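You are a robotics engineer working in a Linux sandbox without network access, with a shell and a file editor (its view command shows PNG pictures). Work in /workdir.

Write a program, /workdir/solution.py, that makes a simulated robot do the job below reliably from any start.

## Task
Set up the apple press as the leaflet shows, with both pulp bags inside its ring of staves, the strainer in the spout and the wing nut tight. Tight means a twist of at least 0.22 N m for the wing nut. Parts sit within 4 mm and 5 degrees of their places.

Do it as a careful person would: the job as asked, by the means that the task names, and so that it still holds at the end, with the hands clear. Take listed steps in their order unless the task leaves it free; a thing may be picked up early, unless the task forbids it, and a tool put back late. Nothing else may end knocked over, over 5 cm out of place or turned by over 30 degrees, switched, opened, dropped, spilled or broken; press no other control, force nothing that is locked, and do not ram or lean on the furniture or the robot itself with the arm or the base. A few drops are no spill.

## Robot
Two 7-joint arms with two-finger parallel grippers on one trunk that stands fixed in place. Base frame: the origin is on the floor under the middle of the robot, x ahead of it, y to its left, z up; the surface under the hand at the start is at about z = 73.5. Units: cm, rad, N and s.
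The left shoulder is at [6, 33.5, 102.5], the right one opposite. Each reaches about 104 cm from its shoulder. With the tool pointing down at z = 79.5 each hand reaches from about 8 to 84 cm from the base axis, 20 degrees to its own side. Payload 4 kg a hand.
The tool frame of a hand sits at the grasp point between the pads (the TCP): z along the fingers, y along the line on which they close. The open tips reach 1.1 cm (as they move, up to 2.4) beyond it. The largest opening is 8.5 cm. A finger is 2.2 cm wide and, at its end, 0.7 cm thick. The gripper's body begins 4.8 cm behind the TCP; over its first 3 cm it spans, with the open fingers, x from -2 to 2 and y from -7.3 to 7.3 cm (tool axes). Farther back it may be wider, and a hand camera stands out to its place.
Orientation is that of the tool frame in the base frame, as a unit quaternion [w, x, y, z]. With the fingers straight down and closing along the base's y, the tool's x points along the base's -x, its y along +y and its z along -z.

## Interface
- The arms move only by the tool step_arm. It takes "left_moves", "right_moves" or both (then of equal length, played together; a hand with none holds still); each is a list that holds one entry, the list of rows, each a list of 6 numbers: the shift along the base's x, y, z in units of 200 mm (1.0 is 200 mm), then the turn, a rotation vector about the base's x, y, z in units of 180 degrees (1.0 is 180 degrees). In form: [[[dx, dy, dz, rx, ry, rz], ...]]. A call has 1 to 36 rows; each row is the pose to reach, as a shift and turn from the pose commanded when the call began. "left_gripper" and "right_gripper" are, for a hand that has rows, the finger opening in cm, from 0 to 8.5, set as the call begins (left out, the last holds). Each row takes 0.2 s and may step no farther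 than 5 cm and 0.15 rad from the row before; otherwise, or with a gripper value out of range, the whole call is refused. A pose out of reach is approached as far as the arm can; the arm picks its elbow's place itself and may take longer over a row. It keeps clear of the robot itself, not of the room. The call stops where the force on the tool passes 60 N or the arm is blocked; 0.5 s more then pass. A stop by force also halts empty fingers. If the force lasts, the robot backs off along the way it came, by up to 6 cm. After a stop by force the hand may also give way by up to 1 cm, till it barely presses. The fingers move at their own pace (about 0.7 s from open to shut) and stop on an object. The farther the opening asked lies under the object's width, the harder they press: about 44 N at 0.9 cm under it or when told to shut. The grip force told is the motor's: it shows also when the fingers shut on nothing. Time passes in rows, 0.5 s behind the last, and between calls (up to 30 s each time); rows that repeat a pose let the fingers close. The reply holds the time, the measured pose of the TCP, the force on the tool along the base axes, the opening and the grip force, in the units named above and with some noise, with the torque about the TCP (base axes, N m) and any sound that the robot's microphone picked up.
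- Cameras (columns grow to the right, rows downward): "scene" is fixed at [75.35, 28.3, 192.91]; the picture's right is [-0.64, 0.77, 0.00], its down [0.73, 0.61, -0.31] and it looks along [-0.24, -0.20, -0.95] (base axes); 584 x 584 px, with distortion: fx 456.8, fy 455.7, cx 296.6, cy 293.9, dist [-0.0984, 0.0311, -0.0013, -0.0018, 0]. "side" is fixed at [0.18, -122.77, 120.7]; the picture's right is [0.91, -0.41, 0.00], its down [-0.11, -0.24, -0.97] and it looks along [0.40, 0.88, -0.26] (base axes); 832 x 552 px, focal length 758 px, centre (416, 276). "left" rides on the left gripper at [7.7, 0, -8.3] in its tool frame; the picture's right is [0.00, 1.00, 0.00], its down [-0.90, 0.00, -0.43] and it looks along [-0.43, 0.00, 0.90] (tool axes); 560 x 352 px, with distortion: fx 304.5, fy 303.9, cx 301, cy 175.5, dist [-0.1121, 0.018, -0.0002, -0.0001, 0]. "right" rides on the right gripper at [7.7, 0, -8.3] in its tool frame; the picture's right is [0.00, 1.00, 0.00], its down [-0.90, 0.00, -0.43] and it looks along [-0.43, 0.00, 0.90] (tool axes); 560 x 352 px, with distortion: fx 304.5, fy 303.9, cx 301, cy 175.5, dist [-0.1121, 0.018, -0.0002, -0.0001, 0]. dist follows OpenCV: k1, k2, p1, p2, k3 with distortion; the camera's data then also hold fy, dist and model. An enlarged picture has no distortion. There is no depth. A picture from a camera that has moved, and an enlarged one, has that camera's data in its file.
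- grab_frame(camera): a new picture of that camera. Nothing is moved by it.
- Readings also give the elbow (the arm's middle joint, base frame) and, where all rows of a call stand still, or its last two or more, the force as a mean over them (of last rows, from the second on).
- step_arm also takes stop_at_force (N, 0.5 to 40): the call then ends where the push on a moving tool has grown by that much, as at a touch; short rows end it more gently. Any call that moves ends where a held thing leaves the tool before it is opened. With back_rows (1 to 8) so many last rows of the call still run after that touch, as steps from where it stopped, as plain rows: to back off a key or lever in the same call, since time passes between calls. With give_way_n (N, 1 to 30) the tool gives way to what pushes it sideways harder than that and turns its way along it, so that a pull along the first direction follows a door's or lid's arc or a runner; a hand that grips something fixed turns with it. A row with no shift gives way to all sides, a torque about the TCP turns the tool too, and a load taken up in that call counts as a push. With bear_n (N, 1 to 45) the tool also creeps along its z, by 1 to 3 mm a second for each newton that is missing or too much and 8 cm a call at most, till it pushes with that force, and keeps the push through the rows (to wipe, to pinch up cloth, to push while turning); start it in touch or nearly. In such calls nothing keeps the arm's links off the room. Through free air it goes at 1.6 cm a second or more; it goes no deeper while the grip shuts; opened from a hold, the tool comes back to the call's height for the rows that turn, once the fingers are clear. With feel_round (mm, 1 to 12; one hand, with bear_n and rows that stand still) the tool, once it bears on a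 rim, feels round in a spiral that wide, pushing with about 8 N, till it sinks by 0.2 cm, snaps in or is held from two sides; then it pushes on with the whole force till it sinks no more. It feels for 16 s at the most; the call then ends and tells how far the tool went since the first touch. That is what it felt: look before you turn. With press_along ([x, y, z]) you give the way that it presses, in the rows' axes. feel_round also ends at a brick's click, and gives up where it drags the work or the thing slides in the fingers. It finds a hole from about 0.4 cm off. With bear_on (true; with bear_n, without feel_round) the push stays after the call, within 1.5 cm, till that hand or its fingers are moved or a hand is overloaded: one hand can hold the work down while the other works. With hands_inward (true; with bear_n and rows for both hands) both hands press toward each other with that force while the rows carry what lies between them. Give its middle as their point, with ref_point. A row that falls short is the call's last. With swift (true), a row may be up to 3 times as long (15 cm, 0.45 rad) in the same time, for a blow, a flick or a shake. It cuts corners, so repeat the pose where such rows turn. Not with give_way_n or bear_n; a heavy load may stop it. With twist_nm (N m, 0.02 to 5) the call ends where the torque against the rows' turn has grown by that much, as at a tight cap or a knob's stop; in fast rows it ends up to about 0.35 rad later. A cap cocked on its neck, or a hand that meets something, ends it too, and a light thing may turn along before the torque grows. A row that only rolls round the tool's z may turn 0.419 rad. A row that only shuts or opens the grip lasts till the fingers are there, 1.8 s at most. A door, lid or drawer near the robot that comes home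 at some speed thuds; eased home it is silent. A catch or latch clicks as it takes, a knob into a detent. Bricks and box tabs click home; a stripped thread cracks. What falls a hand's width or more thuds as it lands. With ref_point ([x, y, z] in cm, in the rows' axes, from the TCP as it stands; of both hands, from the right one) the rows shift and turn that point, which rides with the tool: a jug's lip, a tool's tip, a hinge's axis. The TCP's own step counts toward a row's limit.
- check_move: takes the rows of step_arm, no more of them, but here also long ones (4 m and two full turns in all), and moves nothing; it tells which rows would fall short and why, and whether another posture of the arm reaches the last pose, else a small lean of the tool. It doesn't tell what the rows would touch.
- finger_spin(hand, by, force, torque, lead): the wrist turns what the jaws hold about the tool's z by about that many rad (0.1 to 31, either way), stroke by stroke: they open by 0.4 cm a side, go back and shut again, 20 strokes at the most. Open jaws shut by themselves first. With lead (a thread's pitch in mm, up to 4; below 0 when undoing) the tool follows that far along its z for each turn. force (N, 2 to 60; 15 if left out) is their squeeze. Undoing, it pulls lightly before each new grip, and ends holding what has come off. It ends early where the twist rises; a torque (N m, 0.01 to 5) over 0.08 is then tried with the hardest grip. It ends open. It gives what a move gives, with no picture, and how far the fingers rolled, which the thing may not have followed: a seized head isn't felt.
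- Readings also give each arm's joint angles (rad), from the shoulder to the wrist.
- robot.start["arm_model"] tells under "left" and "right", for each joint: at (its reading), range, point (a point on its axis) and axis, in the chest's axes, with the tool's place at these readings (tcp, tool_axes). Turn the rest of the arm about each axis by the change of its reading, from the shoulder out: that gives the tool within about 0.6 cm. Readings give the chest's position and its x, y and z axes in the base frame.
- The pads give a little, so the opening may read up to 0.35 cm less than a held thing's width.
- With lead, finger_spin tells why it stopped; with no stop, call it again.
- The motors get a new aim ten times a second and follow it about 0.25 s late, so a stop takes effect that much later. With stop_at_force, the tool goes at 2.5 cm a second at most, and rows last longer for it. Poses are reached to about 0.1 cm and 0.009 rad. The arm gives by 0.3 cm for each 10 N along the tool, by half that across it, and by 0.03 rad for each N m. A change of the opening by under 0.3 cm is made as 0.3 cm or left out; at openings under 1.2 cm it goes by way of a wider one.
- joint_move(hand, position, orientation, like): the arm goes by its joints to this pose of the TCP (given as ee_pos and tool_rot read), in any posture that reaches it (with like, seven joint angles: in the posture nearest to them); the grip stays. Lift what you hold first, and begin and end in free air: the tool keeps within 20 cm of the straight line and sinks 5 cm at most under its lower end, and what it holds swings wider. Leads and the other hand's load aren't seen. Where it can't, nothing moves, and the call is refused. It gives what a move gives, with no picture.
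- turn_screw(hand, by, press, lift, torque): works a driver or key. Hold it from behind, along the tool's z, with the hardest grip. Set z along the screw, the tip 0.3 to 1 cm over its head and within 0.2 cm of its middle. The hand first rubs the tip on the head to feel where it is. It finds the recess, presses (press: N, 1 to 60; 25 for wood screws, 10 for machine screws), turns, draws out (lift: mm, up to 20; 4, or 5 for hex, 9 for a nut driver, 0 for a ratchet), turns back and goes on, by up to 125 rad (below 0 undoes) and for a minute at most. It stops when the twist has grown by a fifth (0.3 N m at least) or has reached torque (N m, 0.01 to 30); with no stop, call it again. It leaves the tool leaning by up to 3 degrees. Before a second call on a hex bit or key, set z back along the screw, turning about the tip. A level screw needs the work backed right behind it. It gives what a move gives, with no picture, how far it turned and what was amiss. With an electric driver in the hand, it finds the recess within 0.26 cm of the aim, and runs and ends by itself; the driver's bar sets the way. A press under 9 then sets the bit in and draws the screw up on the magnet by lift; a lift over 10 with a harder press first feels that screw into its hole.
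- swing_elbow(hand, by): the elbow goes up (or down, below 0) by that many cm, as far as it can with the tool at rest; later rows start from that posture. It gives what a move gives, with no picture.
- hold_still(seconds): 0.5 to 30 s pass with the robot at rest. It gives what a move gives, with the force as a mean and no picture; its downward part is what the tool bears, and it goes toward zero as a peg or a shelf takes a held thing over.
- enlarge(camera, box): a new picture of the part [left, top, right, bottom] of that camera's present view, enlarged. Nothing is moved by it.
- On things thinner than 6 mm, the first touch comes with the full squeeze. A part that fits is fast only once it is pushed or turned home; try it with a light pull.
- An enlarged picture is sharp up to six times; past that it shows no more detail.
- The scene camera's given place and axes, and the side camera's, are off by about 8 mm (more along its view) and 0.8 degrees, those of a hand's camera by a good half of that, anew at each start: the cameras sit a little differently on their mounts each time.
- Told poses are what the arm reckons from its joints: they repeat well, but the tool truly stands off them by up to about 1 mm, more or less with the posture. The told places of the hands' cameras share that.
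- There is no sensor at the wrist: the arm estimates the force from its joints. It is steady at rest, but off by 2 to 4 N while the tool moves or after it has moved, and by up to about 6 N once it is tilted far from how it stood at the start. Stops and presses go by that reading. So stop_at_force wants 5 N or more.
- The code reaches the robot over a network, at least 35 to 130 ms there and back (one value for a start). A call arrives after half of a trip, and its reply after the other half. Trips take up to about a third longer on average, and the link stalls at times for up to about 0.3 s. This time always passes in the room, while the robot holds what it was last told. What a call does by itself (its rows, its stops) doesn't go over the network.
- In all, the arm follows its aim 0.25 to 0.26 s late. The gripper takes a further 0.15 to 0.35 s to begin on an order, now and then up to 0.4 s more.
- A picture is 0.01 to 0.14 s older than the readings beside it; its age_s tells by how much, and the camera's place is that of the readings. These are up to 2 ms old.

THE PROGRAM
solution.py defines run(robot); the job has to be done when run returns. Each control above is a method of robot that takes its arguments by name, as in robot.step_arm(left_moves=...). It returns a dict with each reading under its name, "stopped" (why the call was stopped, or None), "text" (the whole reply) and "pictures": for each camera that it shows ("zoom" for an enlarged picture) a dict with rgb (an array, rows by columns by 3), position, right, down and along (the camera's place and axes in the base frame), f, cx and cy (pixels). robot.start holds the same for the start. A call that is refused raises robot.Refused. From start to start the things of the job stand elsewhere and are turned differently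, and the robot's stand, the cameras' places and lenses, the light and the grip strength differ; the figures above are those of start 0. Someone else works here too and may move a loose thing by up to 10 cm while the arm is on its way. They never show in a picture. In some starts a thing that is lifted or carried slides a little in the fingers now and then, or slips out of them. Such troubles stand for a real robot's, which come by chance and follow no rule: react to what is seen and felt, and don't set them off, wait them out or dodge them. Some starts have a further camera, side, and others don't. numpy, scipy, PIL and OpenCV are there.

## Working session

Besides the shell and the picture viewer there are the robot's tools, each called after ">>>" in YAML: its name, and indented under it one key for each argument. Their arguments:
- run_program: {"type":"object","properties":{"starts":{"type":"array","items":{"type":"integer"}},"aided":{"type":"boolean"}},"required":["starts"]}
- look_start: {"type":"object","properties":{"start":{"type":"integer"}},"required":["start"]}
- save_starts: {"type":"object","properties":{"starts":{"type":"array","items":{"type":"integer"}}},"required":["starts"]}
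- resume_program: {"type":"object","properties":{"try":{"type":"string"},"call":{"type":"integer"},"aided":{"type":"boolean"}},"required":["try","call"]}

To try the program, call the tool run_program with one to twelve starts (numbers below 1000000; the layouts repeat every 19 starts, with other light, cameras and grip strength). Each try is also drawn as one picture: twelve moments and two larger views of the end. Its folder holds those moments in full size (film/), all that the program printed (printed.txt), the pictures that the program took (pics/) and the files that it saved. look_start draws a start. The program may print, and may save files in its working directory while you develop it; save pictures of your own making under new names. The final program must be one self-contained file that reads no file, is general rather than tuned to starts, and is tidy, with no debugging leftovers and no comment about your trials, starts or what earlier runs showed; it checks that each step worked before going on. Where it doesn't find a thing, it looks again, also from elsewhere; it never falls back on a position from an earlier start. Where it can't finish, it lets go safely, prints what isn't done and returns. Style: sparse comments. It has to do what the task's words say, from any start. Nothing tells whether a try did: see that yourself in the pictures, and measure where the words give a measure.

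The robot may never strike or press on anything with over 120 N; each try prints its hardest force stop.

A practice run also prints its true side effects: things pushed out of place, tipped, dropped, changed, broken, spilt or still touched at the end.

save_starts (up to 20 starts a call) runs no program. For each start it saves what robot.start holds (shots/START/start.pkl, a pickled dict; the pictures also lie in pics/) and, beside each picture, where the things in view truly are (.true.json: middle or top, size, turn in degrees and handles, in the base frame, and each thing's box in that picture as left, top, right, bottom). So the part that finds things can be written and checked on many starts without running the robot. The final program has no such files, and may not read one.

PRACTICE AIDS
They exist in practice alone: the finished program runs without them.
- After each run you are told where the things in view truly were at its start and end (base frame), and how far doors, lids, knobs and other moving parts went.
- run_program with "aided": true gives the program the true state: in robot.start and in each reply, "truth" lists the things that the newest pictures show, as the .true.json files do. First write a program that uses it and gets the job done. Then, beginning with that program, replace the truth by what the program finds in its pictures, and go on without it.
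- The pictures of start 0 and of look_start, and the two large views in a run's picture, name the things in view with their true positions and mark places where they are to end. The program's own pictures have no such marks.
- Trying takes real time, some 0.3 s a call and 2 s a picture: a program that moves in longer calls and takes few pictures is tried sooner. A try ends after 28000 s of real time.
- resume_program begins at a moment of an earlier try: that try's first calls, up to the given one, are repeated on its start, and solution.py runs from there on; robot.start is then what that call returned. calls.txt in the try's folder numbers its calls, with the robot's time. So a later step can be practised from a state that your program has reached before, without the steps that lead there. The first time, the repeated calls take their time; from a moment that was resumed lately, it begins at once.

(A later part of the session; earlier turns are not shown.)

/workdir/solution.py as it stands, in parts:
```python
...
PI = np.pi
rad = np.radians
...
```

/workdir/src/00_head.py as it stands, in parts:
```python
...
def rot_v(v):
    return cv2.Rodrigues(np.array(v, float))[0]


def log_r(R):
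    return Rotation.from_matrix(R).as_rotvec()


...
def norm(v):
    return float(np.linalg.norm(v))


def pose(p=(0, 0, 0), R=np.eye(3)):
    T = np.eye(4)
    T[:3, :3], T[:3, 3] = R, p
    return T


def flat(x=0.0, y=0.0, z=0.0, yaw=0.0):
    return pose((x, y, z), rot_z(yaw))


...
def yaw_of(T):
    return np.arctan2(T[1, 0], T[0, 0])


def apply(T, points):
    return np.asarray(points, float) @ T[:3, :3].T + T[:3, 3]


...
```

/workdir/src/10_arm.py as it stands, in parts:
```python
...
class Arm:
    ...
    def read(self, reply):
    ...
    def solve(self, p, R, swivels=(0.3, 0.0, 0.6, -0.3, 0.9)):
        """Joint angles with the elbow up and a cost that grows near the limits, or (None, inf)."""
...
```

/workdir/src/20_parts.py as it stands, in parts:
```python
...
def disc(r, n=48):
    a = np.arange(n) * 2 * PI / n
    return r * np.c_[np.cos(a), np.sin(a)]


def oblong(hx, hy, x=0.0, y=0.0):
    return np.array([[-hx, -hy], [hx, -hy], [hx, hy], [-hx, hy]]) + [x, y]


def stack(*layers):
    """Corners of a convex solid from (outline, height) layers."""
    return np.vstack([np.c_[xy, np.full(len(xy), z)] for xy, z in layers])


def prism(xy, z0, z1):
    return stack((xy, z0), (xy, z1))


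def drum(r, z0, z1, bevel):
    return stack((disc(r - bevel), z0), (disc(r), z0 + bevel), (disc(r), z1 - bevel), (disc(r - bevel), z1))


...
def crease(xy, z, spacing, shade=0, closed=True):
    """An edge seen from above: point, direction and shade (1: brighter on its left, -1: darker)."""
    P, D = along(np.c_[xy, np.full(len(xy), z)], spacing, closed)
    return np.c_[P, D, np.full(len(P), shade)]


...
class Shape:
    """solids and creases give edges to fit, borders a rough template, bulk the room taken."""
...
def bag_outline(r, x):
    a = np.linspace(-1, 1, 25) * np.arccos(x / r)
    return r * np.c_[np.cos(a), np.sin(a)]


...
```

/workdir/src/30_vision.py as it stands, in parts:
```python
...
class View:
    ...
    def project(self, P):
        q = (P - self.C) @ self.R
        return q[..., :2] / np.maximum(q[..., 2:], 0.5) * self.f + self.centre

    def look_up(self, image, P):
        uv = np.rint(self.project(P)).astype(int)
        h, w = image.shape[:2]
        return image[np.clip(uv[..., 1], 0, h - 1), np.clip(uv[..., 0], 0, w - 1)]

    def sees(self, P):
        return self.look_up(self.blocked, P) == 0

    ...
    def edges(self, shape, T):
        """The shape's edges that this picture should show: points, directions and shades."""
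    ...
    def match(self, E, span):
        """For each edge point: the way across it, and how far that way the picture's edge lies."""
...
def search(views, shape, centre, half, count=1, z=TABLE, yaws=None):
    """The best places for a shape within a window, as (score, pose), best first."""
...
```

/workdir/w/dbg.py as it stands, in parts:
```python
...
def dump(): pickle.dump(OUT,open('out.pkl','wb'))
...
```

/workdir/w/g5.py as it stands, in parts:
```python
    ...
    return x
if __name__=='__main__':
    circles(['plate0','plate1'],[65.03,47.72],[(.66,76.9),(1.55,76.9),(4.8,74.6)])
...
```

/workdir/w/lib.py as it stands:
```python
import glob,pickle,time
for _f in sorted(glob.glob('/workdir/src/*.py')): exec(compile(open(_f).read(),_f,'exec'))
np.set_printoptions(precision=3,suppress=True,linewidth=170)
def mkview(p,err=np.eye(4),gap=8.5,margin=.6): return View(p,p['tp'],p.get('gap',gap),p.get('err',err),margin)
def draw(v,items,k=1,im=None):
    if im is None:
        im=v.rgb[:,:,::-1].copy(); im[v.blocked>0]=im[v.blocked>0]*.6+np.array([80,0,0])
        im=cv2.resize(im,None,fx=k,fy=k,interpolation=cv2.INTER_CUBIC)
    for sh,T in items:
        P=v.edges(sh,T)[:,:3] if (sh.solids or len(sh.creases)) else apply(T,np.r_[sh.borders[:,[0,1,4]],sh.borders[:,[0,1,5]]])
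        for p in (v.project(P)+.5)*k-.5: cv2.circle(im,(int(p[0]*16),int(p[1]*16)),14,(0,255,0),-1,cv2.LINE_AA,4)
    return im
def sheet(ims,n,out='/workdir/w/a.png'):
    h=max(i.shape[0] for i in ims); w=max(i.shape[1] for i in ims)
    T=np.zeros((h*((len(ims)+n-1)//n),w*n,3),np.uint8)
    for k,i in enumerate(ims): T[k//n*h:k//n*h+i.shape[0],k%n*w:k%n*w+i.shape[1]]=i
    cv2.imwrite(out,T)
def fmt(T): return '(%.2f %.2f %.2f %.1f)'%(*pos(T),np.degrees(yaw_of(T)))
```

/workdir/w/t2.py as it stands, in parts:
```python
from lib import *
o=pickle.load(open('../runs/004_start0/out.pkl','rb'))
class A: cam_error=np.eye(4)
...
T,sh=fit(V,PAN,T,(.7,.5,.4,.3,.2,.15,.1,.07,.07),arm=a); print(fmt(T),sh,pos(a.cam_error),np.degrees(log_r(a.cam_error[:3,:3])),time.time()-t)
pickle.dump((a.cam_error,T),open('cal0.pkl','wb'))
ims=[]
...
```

View /workdir/w/a.png

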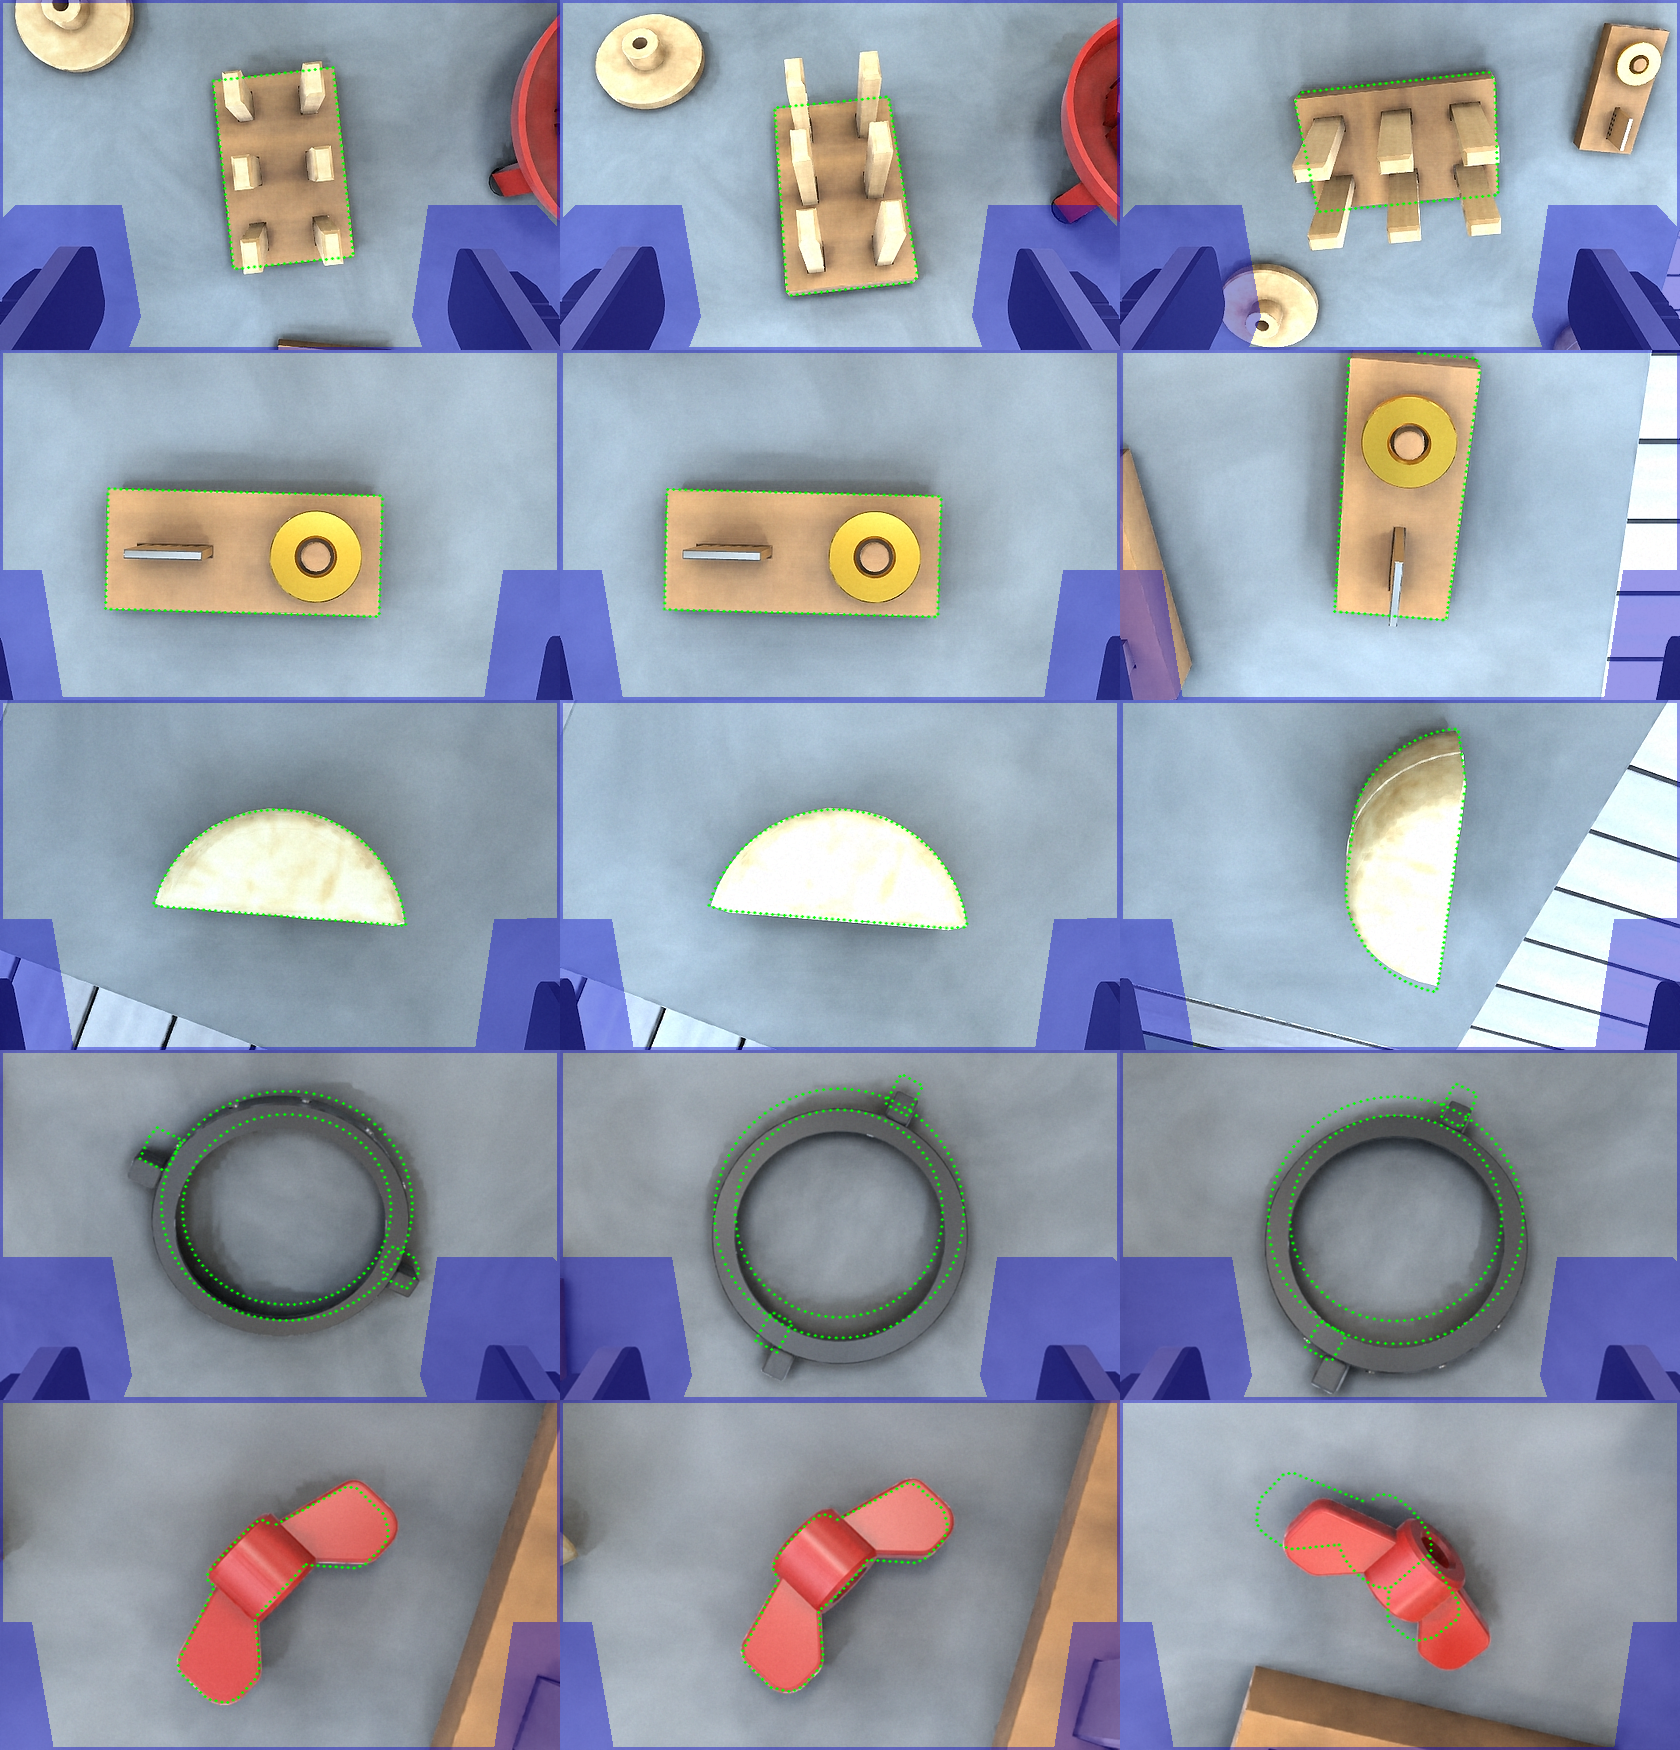

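```bash
cd /workdir/w && cat > t3.py <<'E'
from lib import *
from scipy.optimize import least_squares, minimize
o=pickle.load(open('../runs/004_start0/out.pkl','rb'))
EL,TP=pickle.load(open('cal0.pkl','rb'))
class A: cam_error=np.eye(4)
a=A()
V=[mkview(o[k]) for k in o if k.startswith('rpan')]
T,sh=fit(V,PAN,TP,(.9,.7,.5,.4,.3,.2,.15,.1,.07,.07),arm=a); print(fmt(T),sh,pos(a.cam_error),np.degrees(log_r(a.cam_error[:3,:3])))
ERR={'left':EL,'right':a.cam_error}; pickle.dump((ERR,TP),open('cal.pkl','wb'))
def views(nm): return [mkview(o[k],ERR[o[k]['side']]) for k in o if k.startswith(nm)]
def pfit(V,mk,x,T,spans=(.3,.2,.12,.08,.06)):
    x=np.r_[x,pos(T)[:2],yaw_of(T)]; n=len(x)-3; z=T[2,3]; x0=x.copy()
    P=lambda x:flat(x[n],x[n+1],z,x[n+2])
    for sp in spans:
        obs=[]
        for v in V:
            E=v.edges(mk(x[:n]),P(x)); m,off,ok=v.match(E,sp); obs.append(v.project((E[:,:3]+m*off[:,None])[ok]))
        def res(x):
            sh=mk(x[:n]); r=[]
            for v,ob in zip(V,obs):
                E=v.edges(sh,P(x)); u=v.project(E[:,:3]); d=v.project(E[:,:3]+.01*E[:,3:6])-u; d/=np.linalg.norm(d,axis=1)[:,None]
                i=np.linalg.norm(ob[:,None]-u,axis=2).argmin(1); e=ob-u[i]
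                r.append((e[:,0]*d[i,1]-e[:,1]*d[i,0])*norm(pos(T)-v.C)/v.f)
            return np.r_[np.concatenate(r),(x-x0)[:n]*.05]
        def jac(x):
            return np.array([np.clip((res(x+d)-res(x-d))/.02,-8,8) for d in np.eye(len(x))*.01]).T
        for _ in range(2):
            r=res(x); J=jac(x); w=1/(1+(r/(.35*sp))**2)**2; w[-n:]=1
            x=x-np.linalg.solve(J.T@(J*w[:,None])+.01*np.eye(len(x)),J.T@(w*r))
    print('  ',x[:n],fmt(P(x)),'med %.3f'%np.median(abs(r)))
    return mk(x[:n]),P(x)
B=[box(1,1,0,1)]
ims=[]
def show(V,items,k=3): ims.extend(draw(v,items) for v in V[-k:])
if __name__=='__main__':
    V=views('hoop'); T=search(V,HOOP,(51,-38),5)[0][1]
    s,T=pfit(V,lambda p:Shape('h',[prism(oblong(p[3]/2,p[4],s*(p[5]-p[3]/2)),p[6],p[7]) for s in (1,-1)],[crease(disc(p[0],120),p[2],.4),crease(disc(p[1],120),p[2],.4)],bulk=B),[7.09,5.9,1.9,1.5,.7,8.65,.1,1.9],T); show(V,[(s,T)])
    V=views('nut'); T=search(V,LYING_NUT,(35,-5),5)[0][1]
    def mknut(p):
        W=p[4:].reshape(-1,2); S=[drum(p[0],0,p[1],.12)]+[np.array([(s*x,y,z) for x,z in W for y in (-p[2],p[2])]) for s in (1,-1)]
        M=pose((0,-1.5,p[3]),rot_v((-PI/2,0,0))); return Shape('n',[apply(M,s) for s in S],bulk=B)
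    s,T=pfit(V,mknut,np.r_[1.3,2,.3,1.3,WING.ravel()],T); show(V,[(s,T)])
    V=views('rack'); T=flat(51.81,29.77,73.5,rad(6.3))
    s,T=pfit(V,lambda p:Shape('r',[prism(oblong(p[0],p[1]),0,p[2])],bulk=B),[7.7,4.9,2.8],T)
    its=[(s,T)]
    for x,y in RACK_HOLES:
        S,sh=fit(V,STAVE,T@flat(x,y,.6),freedom=np.eye(6)[[0,1,2,5]]); print(fmt(inv(T)@S),sh); its.append((STAVE,S))
    show(V,its)
    V=views('tray'); T=flat(34.39,25.27,73.5,rad(84.8))
    s,T=pfit(V,lambda p:Shape('r',[prism(oblong(p[0],p[1]),0,p[2])],bulk=B),[5,2.2,1.6],T); its=[(s,T)]
    s,S=pfit(V,lambda p:Shape('r',[prism(oblong(p[0],p[1]),1.3,p[2])],bulk=B),[1.3,.15,3.8],T@flat(2.55,0,.4)); its.append((s,S)); print(fmt(inv(T)@S))
    s,S=pfit(V,lambda p:Shape('r',[drum(p[0],p[1],p[2],.03)],[crease(disc(p[3]),p[2],.15)],bulk=B),[1.6,2.4,2.8,.74],T@flat(-2.55,0,0)); its.append((s,S)); print(fmt(inv(T)@S))
    show(V,its)
    V=views('bag'); T=flat(30.94,53.06,73.5,rad(15.8))
    s,T=pfit(V,lambda p:Shape('b',[stack((bag_outline(p[2],p[3]),0),(bag_outline(p[0],p[1]),p[4]),(bag_outline(p[0],p[1]),p[5]),(bag_outline(p[6],p[7]),p[8]))],bulk=B),[4.8,.85,4.5,1,.8,5.2,4.5,1,6],T)
    V=views('plate'); T=flat(65.06,47.71,73.5,0)
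    s,T=pfit(V,lambda p:Shape('b',[drum(p[0],0,p[1],.2),drum(p[2],1.3,p[3],.05)],[crease(disc(p[4]),p[3],.12,-1)],bulk=B),[4.9,1.4,1.6,3.4,.655],T)
    sheet(ims,3)
E
python t3.py
```

```text
(55.77 2.13 73.50 -180.0) 0.9321033210332104 [-0.023 -0.369  0.526] [ 0.094 -0.191  0.226]
   [ 7.052  5.929  1.877  1.45   0.634  8.572 -0.116  2.093] (50.69 -36.58 73.50 162.4) med 0.048
   [1.361 2.006 0.315 1.421 1.324 0.452 3.735 1.187 3.982 1.517 3.98  2.812 3.712 3.208 3.398 3.366 2.465 3.375 2.268 3.234 1.326 2.211] (36.17 -5.00 73.50 155.8) med 0.015
   [7.777 4.979 2.43 ] (51.84 29.76 73.50 6.2) med 0.020
(-5.40 -2.62 0.58 0.2) 0.7023809523809523
(-5.41 2.58 0.60 -0.2) 0.7126436781609196
(0.00 -2.61 0.58 0.2) 0.7380952380952381
(-0.00 2.63 0.55 2.4) 0.6744186046511628
(5.41 -2.59 0.56 0.1) 0.6666666666666666
(5.40 2.60 0.60 0.1) 0.6210526315789474
   [4.998 2.2   1.552] (34.39 25.27 73.50 84.8) med 0.008
   [1.46  0.099 3.026] (34.56 27.77 73.90 84.8) med 0.018
(2.50 0.06 0.40 0.0)
   [1.563 2.626 2.838 0.738] (34.15 22.68 73.50 82.3) med 0.007
(-2.60 0.00 0.00 -2.5)
   [4.772 0.73  4.365 0.883 1.154 5.037 4.68  0.864 5.425] (31.02 53.08 73.50 15.7) med 0.016
   [4.893 1.426 1.598 3.37  0.655] (65.06 47.71 73.50 -2.0) med 0.009
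```

View /workdir/w/a.png

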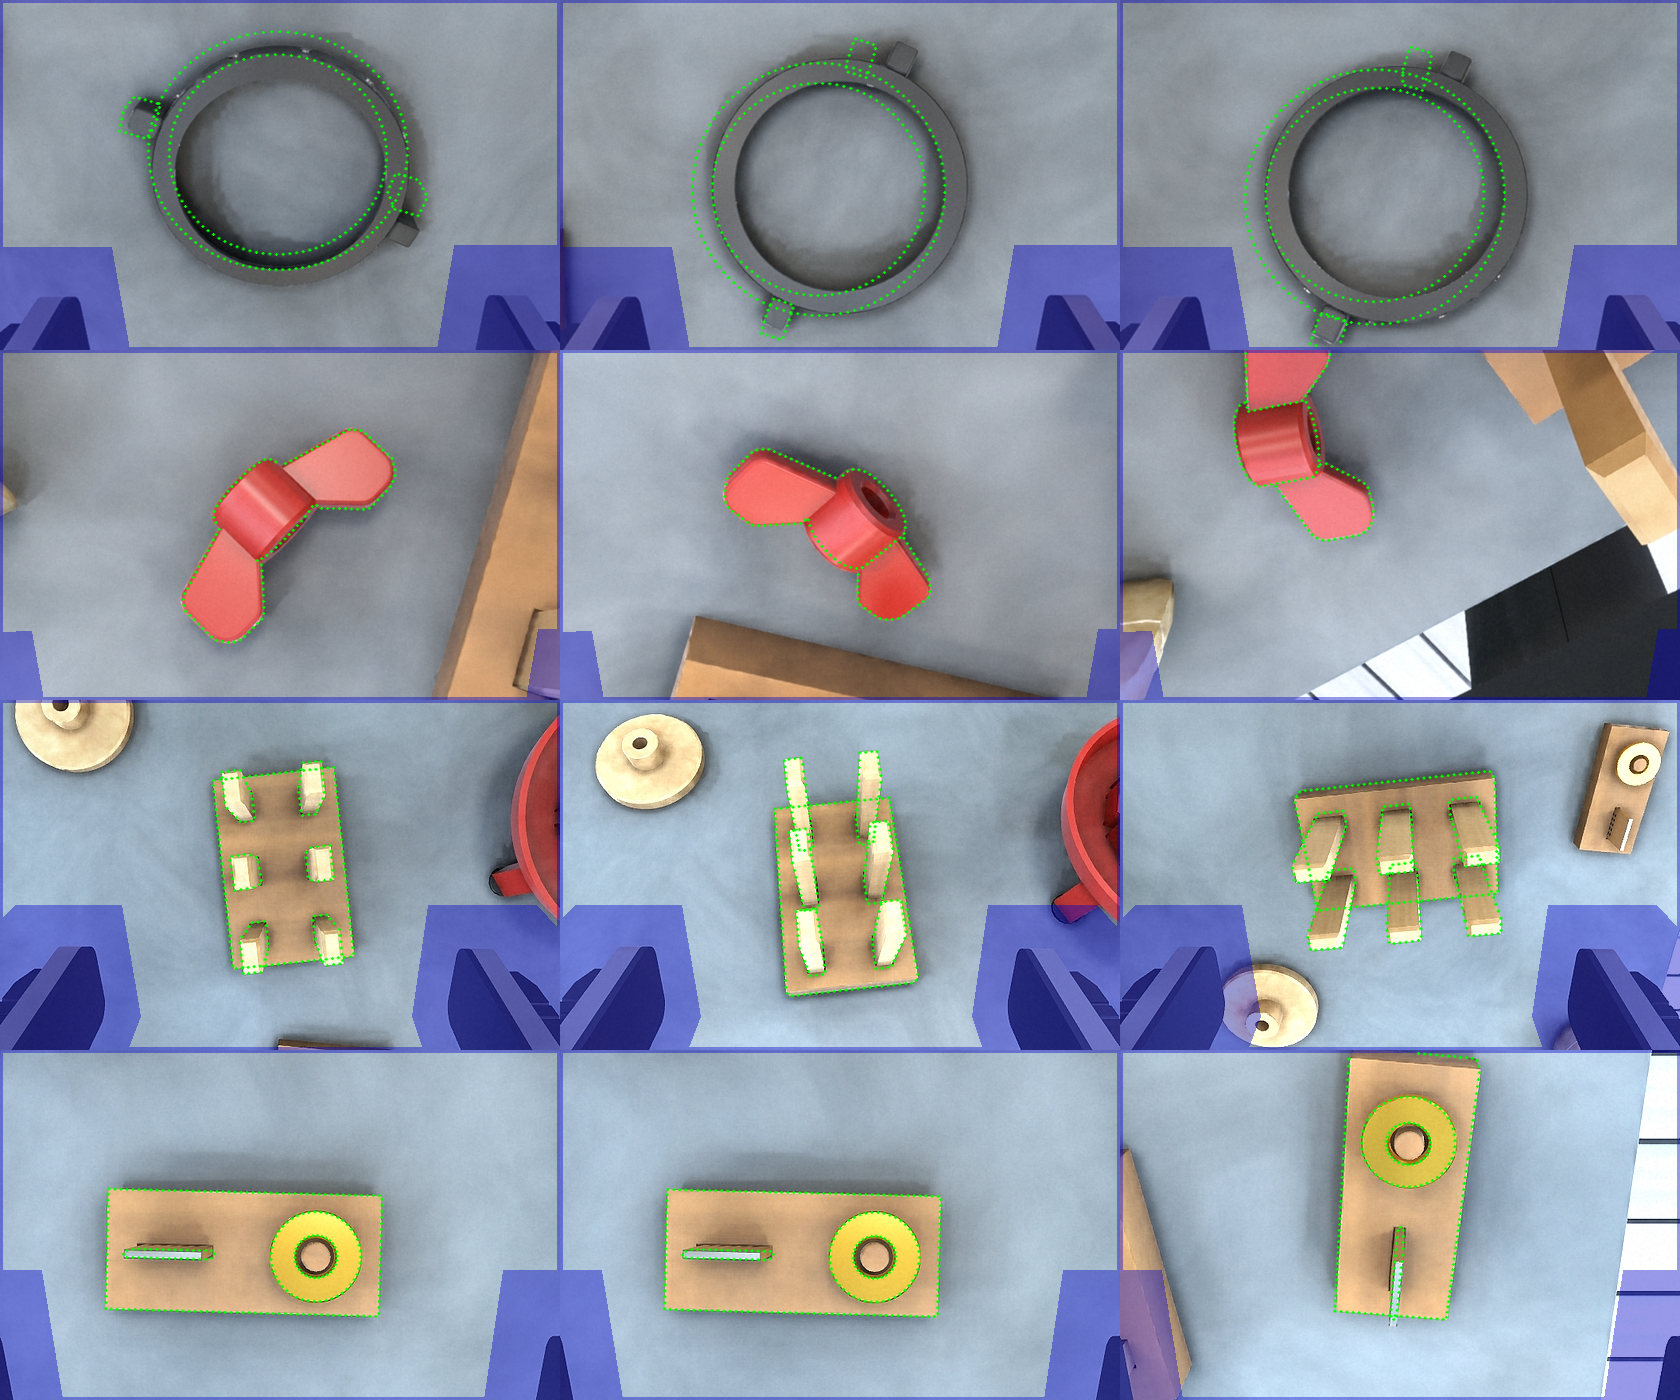

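```bash
cd /workdir/w && cat > t4.py <<'E'
from lib import *
import json
c=json.load(open('../start0/pics/000_side.json')); print(c.keys())
C=np.array(c['position']);R=np.array([c['right'],c['down'],c['along']]).T
ray=lambda u,v:R@np.array([(u-416)/758,(v-276)/758,1])
def onz(u,v,z=73.5): d=ray(u,v); return C+d*(z-C[2])/d[2]
a,b=onz(490,340),onz(657,411); print(a,b,norm(a-b)); e=(a-b)/norm(a-b)
for (u,v),base in (((746,222),b),((553,186),a)):
    d=ray(u,v); p=C+d*((base-C)@e)/(d@e); print(p,p-base,norm(p-base))
ims=[]
for s in (19,20,22,24,25,26,28,30,32,34,35,21):
    o=pickle.load(open('../runs/006_start%d/out.pkl'%s,'rb'))
    V=[mkview(p) for p in o.values()]
    X,Y=np.meshgrid(np.arange(100,15,-.3),np.arange(85,-60,-.3),indexing='ij'); P=np.dstack([X,Y,X*0+74.5])
    best=np.full(X.shape,1e9); im=np.zeros(X.shape+(3,),np.uint8)
    for v in V:
        d=np.where(v.sees(P),np.hypot(X-v.C[0],Y-v.C[1]),1e10); m=d<best; im[m]=v.look_up(v.rgb,P)[m][:,::-1]; best=np.minimum(best,d)
    ims.append(im)
sheet(ims,3)
E
python t4.py
```

```text
dict_keys(['position', 'right', 'down', 'along', 'f', 'cx', 'cy', 'age_s'])
[65.995 -9.667 73.5  ] [ 73.054 -45.629  73.5  ] 36.648594901128156
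[ 90.037 -42.296  99.196] [16.984  3.334 25.696] 30.981215958164647
[ 80.008  -6.916 100.419] [14.013  2.751 26.919] 30.472360257133474
```

View /workdir/w/a.png

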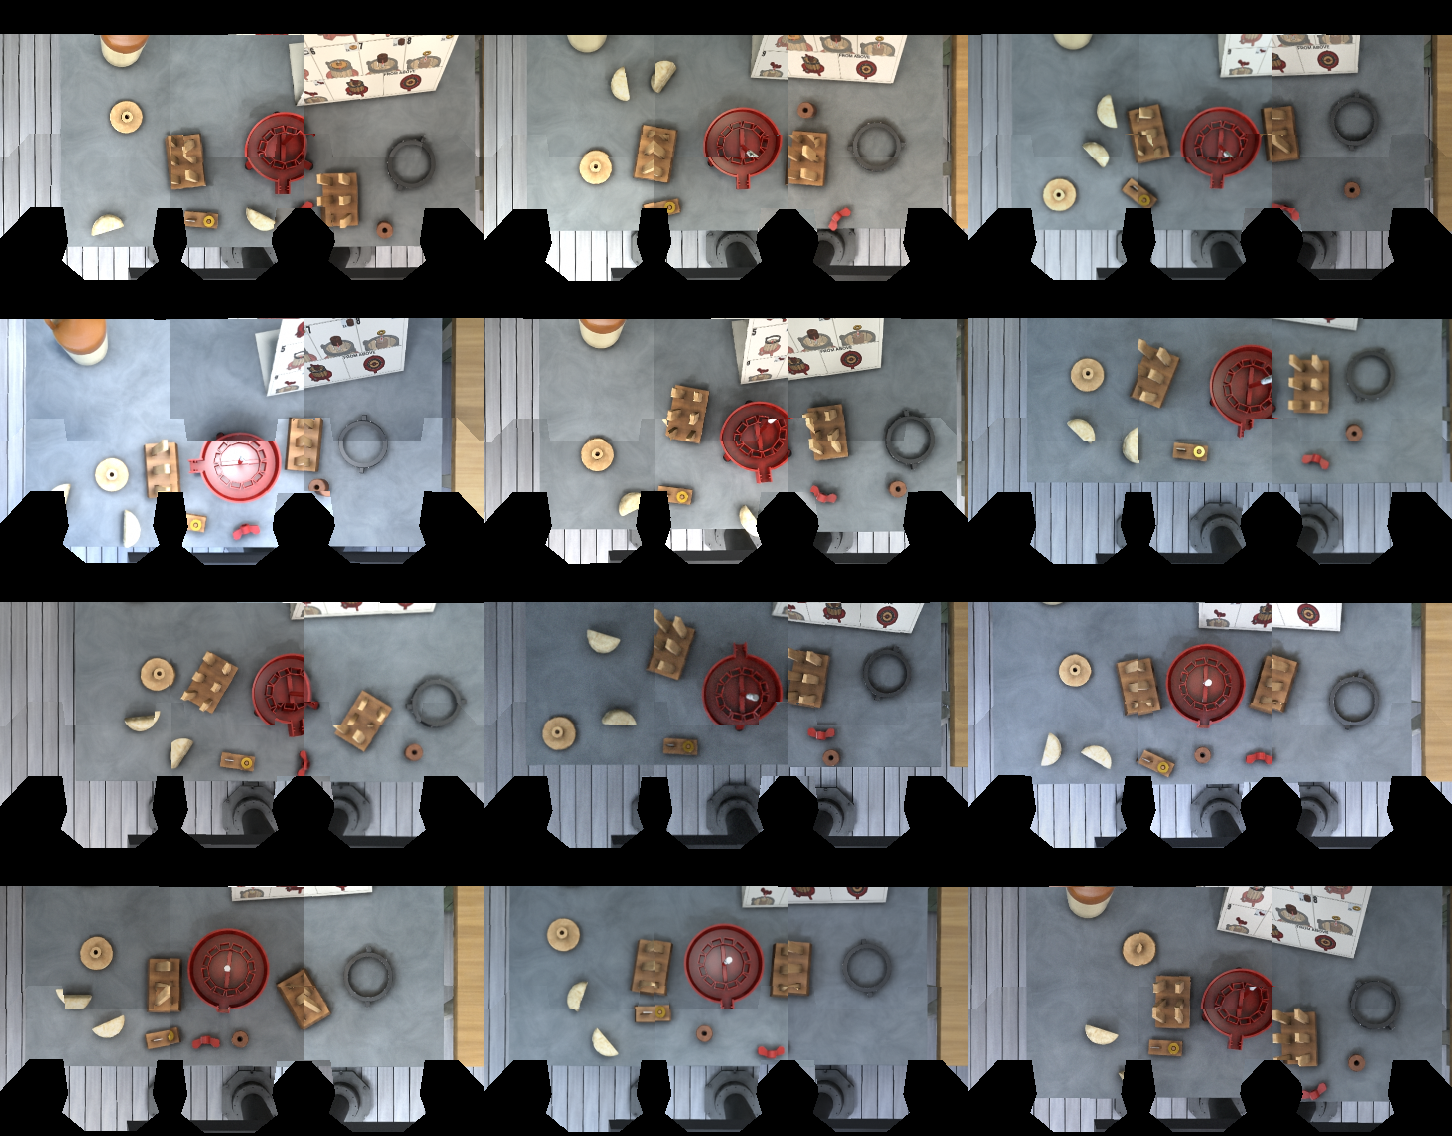

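```bash
cd /workdir/w && cat > t5.py <<'E'
from lib import *
import json
for s in (0,1,2,5,7,11,13,18):
    d=pickle.load(open('../shots/%d/start.pkl'%s,'rb'))
    for side in ('left',):
        p=d['pictures'][side]; w,x,y,z=d[side+'_tool_rot']; T=pose(d[side+'_ee_pos'],Rotation.from_quat([x,y,z,w]).as_matrix())
        C=pose(p['position'],np.array([p['right'],p['down'],p['along']]).T); M=inv(T)@C
        print(s,pos(M),M[:3,2],p['f'],p['cx'],p['cy'],p['rgb'].shape,d['chest position'],list(d['pictures']),end=' ')
    t=json.load(open(glob.glob('../shots/%d/pics/*scene*true.json'%s)[0]))
    t=t if isinstance(t,list) else t.get('things',t)
    print(sorted({(i['name'][:9],(i.get('middle') or i.get('top'))[2]) for i in t}))
o=pickle.load(open('../runs/004_start0/out.pkl','rb')); p=o['pan1']; print({k:v for k,v in p.items() if k!='rgb'})
print(d['arm_model']['left']['range']); print(open('../runs/004_start0/calls.txt').read()[:700])
E
python t5.py
```

```text
0 [ 7.64 -0.09 -8.29] [-0.431  0.002  0.902] 304.5 301.0 175.5 (352, 560, 3) [0.01, -0.0, 102.49] ['scene', 'right', 'left', 'side'] Traceback (most recent call last):
  File "/workdir/w/t5.py", line 11, in <module>
    print(sorted({(i['name'][:9],(i.get('middle') or i.get('top'))[2]) for i in t}))
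                                 ~~~~~~~~~~~~~~~~~~~~~~~~~~~~~~~~~^^^
TypeError: 'NoneType' object is not subscriptable
```

```bash
cd /workdir/w && sed -i "s/    print(sorted({.*/    print(str(t[0])[:150])/" t5.py && python t5.py
```

```text
0 [ 7.64 -0.09 -8.29] [-0.431  0.002  0.902] 304.5 301.0 175.5 (352, 560, 3) [0.01, -0.0, 102.49] ['scene', 'right', 'left', 'side'] {'name': 'apple press pan', 'centre': [54.5, 2.1, 83.4], 'size': [21.0, 24.8, 19.7], 'yaw': -90.0, 'tilt': 0, 'foot_top_z': [73.5, 93.2], 'box': [237,
1 [ 7.69  0.1  -8.3 ] [-0.431 -0.001  0.902] 304.5 301.0 175.5 (352, 560, 3) [-0.01, -0.02, 102.48] ['scene', 'right', 'left', 'side'] {'name': 'apple press pan', 'centre': [55.6, 8.3, 83.4], 'size': [21.0, 24.8, 19.7], 'yaw': -89.0, 'tilt': 0, 'foot_top_z': [73.5, 93.2], 'box': [252,
2 [ 7.64   0.137 -8.31 ] [-0.429 -0.001  0.903] 304.5 301.0 175.5 (352, 560, 3) [0.01, -0.01, 102.47] ['scene', 'right', 'left', 'side'] {'name': 'apple press pan', 'centre': [53.0, 4.7, 83.4], 'size': [21.0, 24.8, 19.7], 'yaw': -97.0, 'tilt': 0, 'foot_top_z': [73.5, 93.2], 'box': [216,
5 [ 7.64  -0.135 -8.3  ] [-0.431  0.001  0.902] 304.5 301.0 175.5 (352, 560, 3) [-0.01, -0.02, 102.47] ['scene', 'right', 'left', 'side'] {'name': 'apple press pan', 'centre': [45.6, 14.6, 83.4], 'size': [21.0, 24.8, 19.7], 'yaw': -176.0, 'tilt': 0, 'foot_top_z': [73.5, 93.2], 'box': [26
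7 [ 7.713  0.095 -8.295] [-0.429  0.     0.903] 304.5 301.0 175.5 (352, 560, 3) [-0.01, -0.01, 102.49] ['scene', 'right', 'left', 'side'] {'name': 'apple press pan', 'centre': [67.5, 2.8, 83.4], 'size': [21.0, 24.8, 19.7], 'yaw': -95.0, 'tilt': 0, 'foot_top_z': [73.5, 93.2], 'box': [273,
11 [ 7.82 -0.07 -8.28] [-0.431 -0.     0.902] 304.5 301.0 175.5 (352, 560, 3) [-0.01, 0.01, 102.48] ['scene', 'right', 'left', 'side'] {'name': 'apple press pan', 'centre': [63.1, 8.7, 83.4], 'size': [21.0, 24.8, 19.7], 'yaw': 92.0, 'tilt': 0, 'foot_top_z': [73.5, 93.2], 'box': [283, 
13 [ 7.54  0.03 -8.3 ] [-0.43   0.001  0.903] 304.5 301.0 175.5 (352, 560, 3) [0.0, 0.01, 102.49] ['scene', 'right', 'left', 'side'] {'name': 'apple press pan', 'centre': [64.4, 13.7, 83.4], 'size': [21.0, 24.8, 19.7], 'yaw': -92.0, 'tilt': 0, 'foot_top_z': [73.5, 93.2], 'box': [194
18 [ 7.66  -0.147 -8.29 ] [-0.432  0.001  0.902] 304.5 301.0 175.5 (352, 560, 3) [-0.0, -0.0, 102.49] ['scene', 'right', 'left', 'side'] {'name': 'apple press pan', 'centre': [64.3, 1.6, 83.4], 'size': [21.0, 24.8, 19.7], 'yaw': -89.0, 'tilt': 0, 'foot_top_z': [73.5, 93.2], 'box': [233,
{'position': array([ 48.78, -11.26, 111.52]), 'right': array([-0.867,  0.498, -0.002]), 'down': array([0.45 , 0.785, 0.426]), 'along': array([ 0.214,  0.369, -0.904]), 'f': 489.9, 'cx': 279.9, 'cy': 175.7, 'age_s': 0.051, 'tp': array([ 52.56,  -4.53, 103.19]), 'tR': array([[-0.5  , -0.866,  0.001],
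       [-0.866,  0.5  , -0.006],
       [ 0.005, -0.004, -1.   ]]), 'side': 'left'}
[[-3.05433, 3.05433], [-2.19911, 2.19911], [-3.05433, 3.05433], [0.03491, 2.53073], [-3.05433, 3.05433], [-2.04204, 2.04204], [-3.05433, 3.05433]]
1 2.4 s step_arm
2 4.4 s step_arm
3 4.5 s enlarge
4 4.6 s enlarge
5 6.8 s step_arm
6 6.9 s enlarge
7 7.0 s enlarge
8 9.6 s step_arm
9 9.7 s enlarge
10 9.8 s enlarge
11 12.2 s step_arm
12 12.3 s enlarge
13 12.4 s enlarge
14 18.6 s step_arm
15 18.7 s enlarge
16 18.8 s enlarge
17 22.2 s step_arm
18 22.3 s enlarge
19 22.4 s enlarge
20 25.4 s step_arm
21 25.5 s enlarge
22 25.6 s enlarge
23 28.4 s step_arm
24 28.5 s enlarge
25 28.6 s enlarge
26 32.4 s step_arm
27 34.4 s step_arm
28 34.5 s enlarge
29 36.5 s step_arm
30 36.6 s enlarge
31 41.0 s step_arm
32 41.1 s enlarge
33 43.9 s step_arm
34 45.8 s step_arm
35 45.9 s enlarge
36 46.7 s step_arm
37 46.8 s enlarge
38 50.8 s step_arm
39 50.9 s enlarge
```

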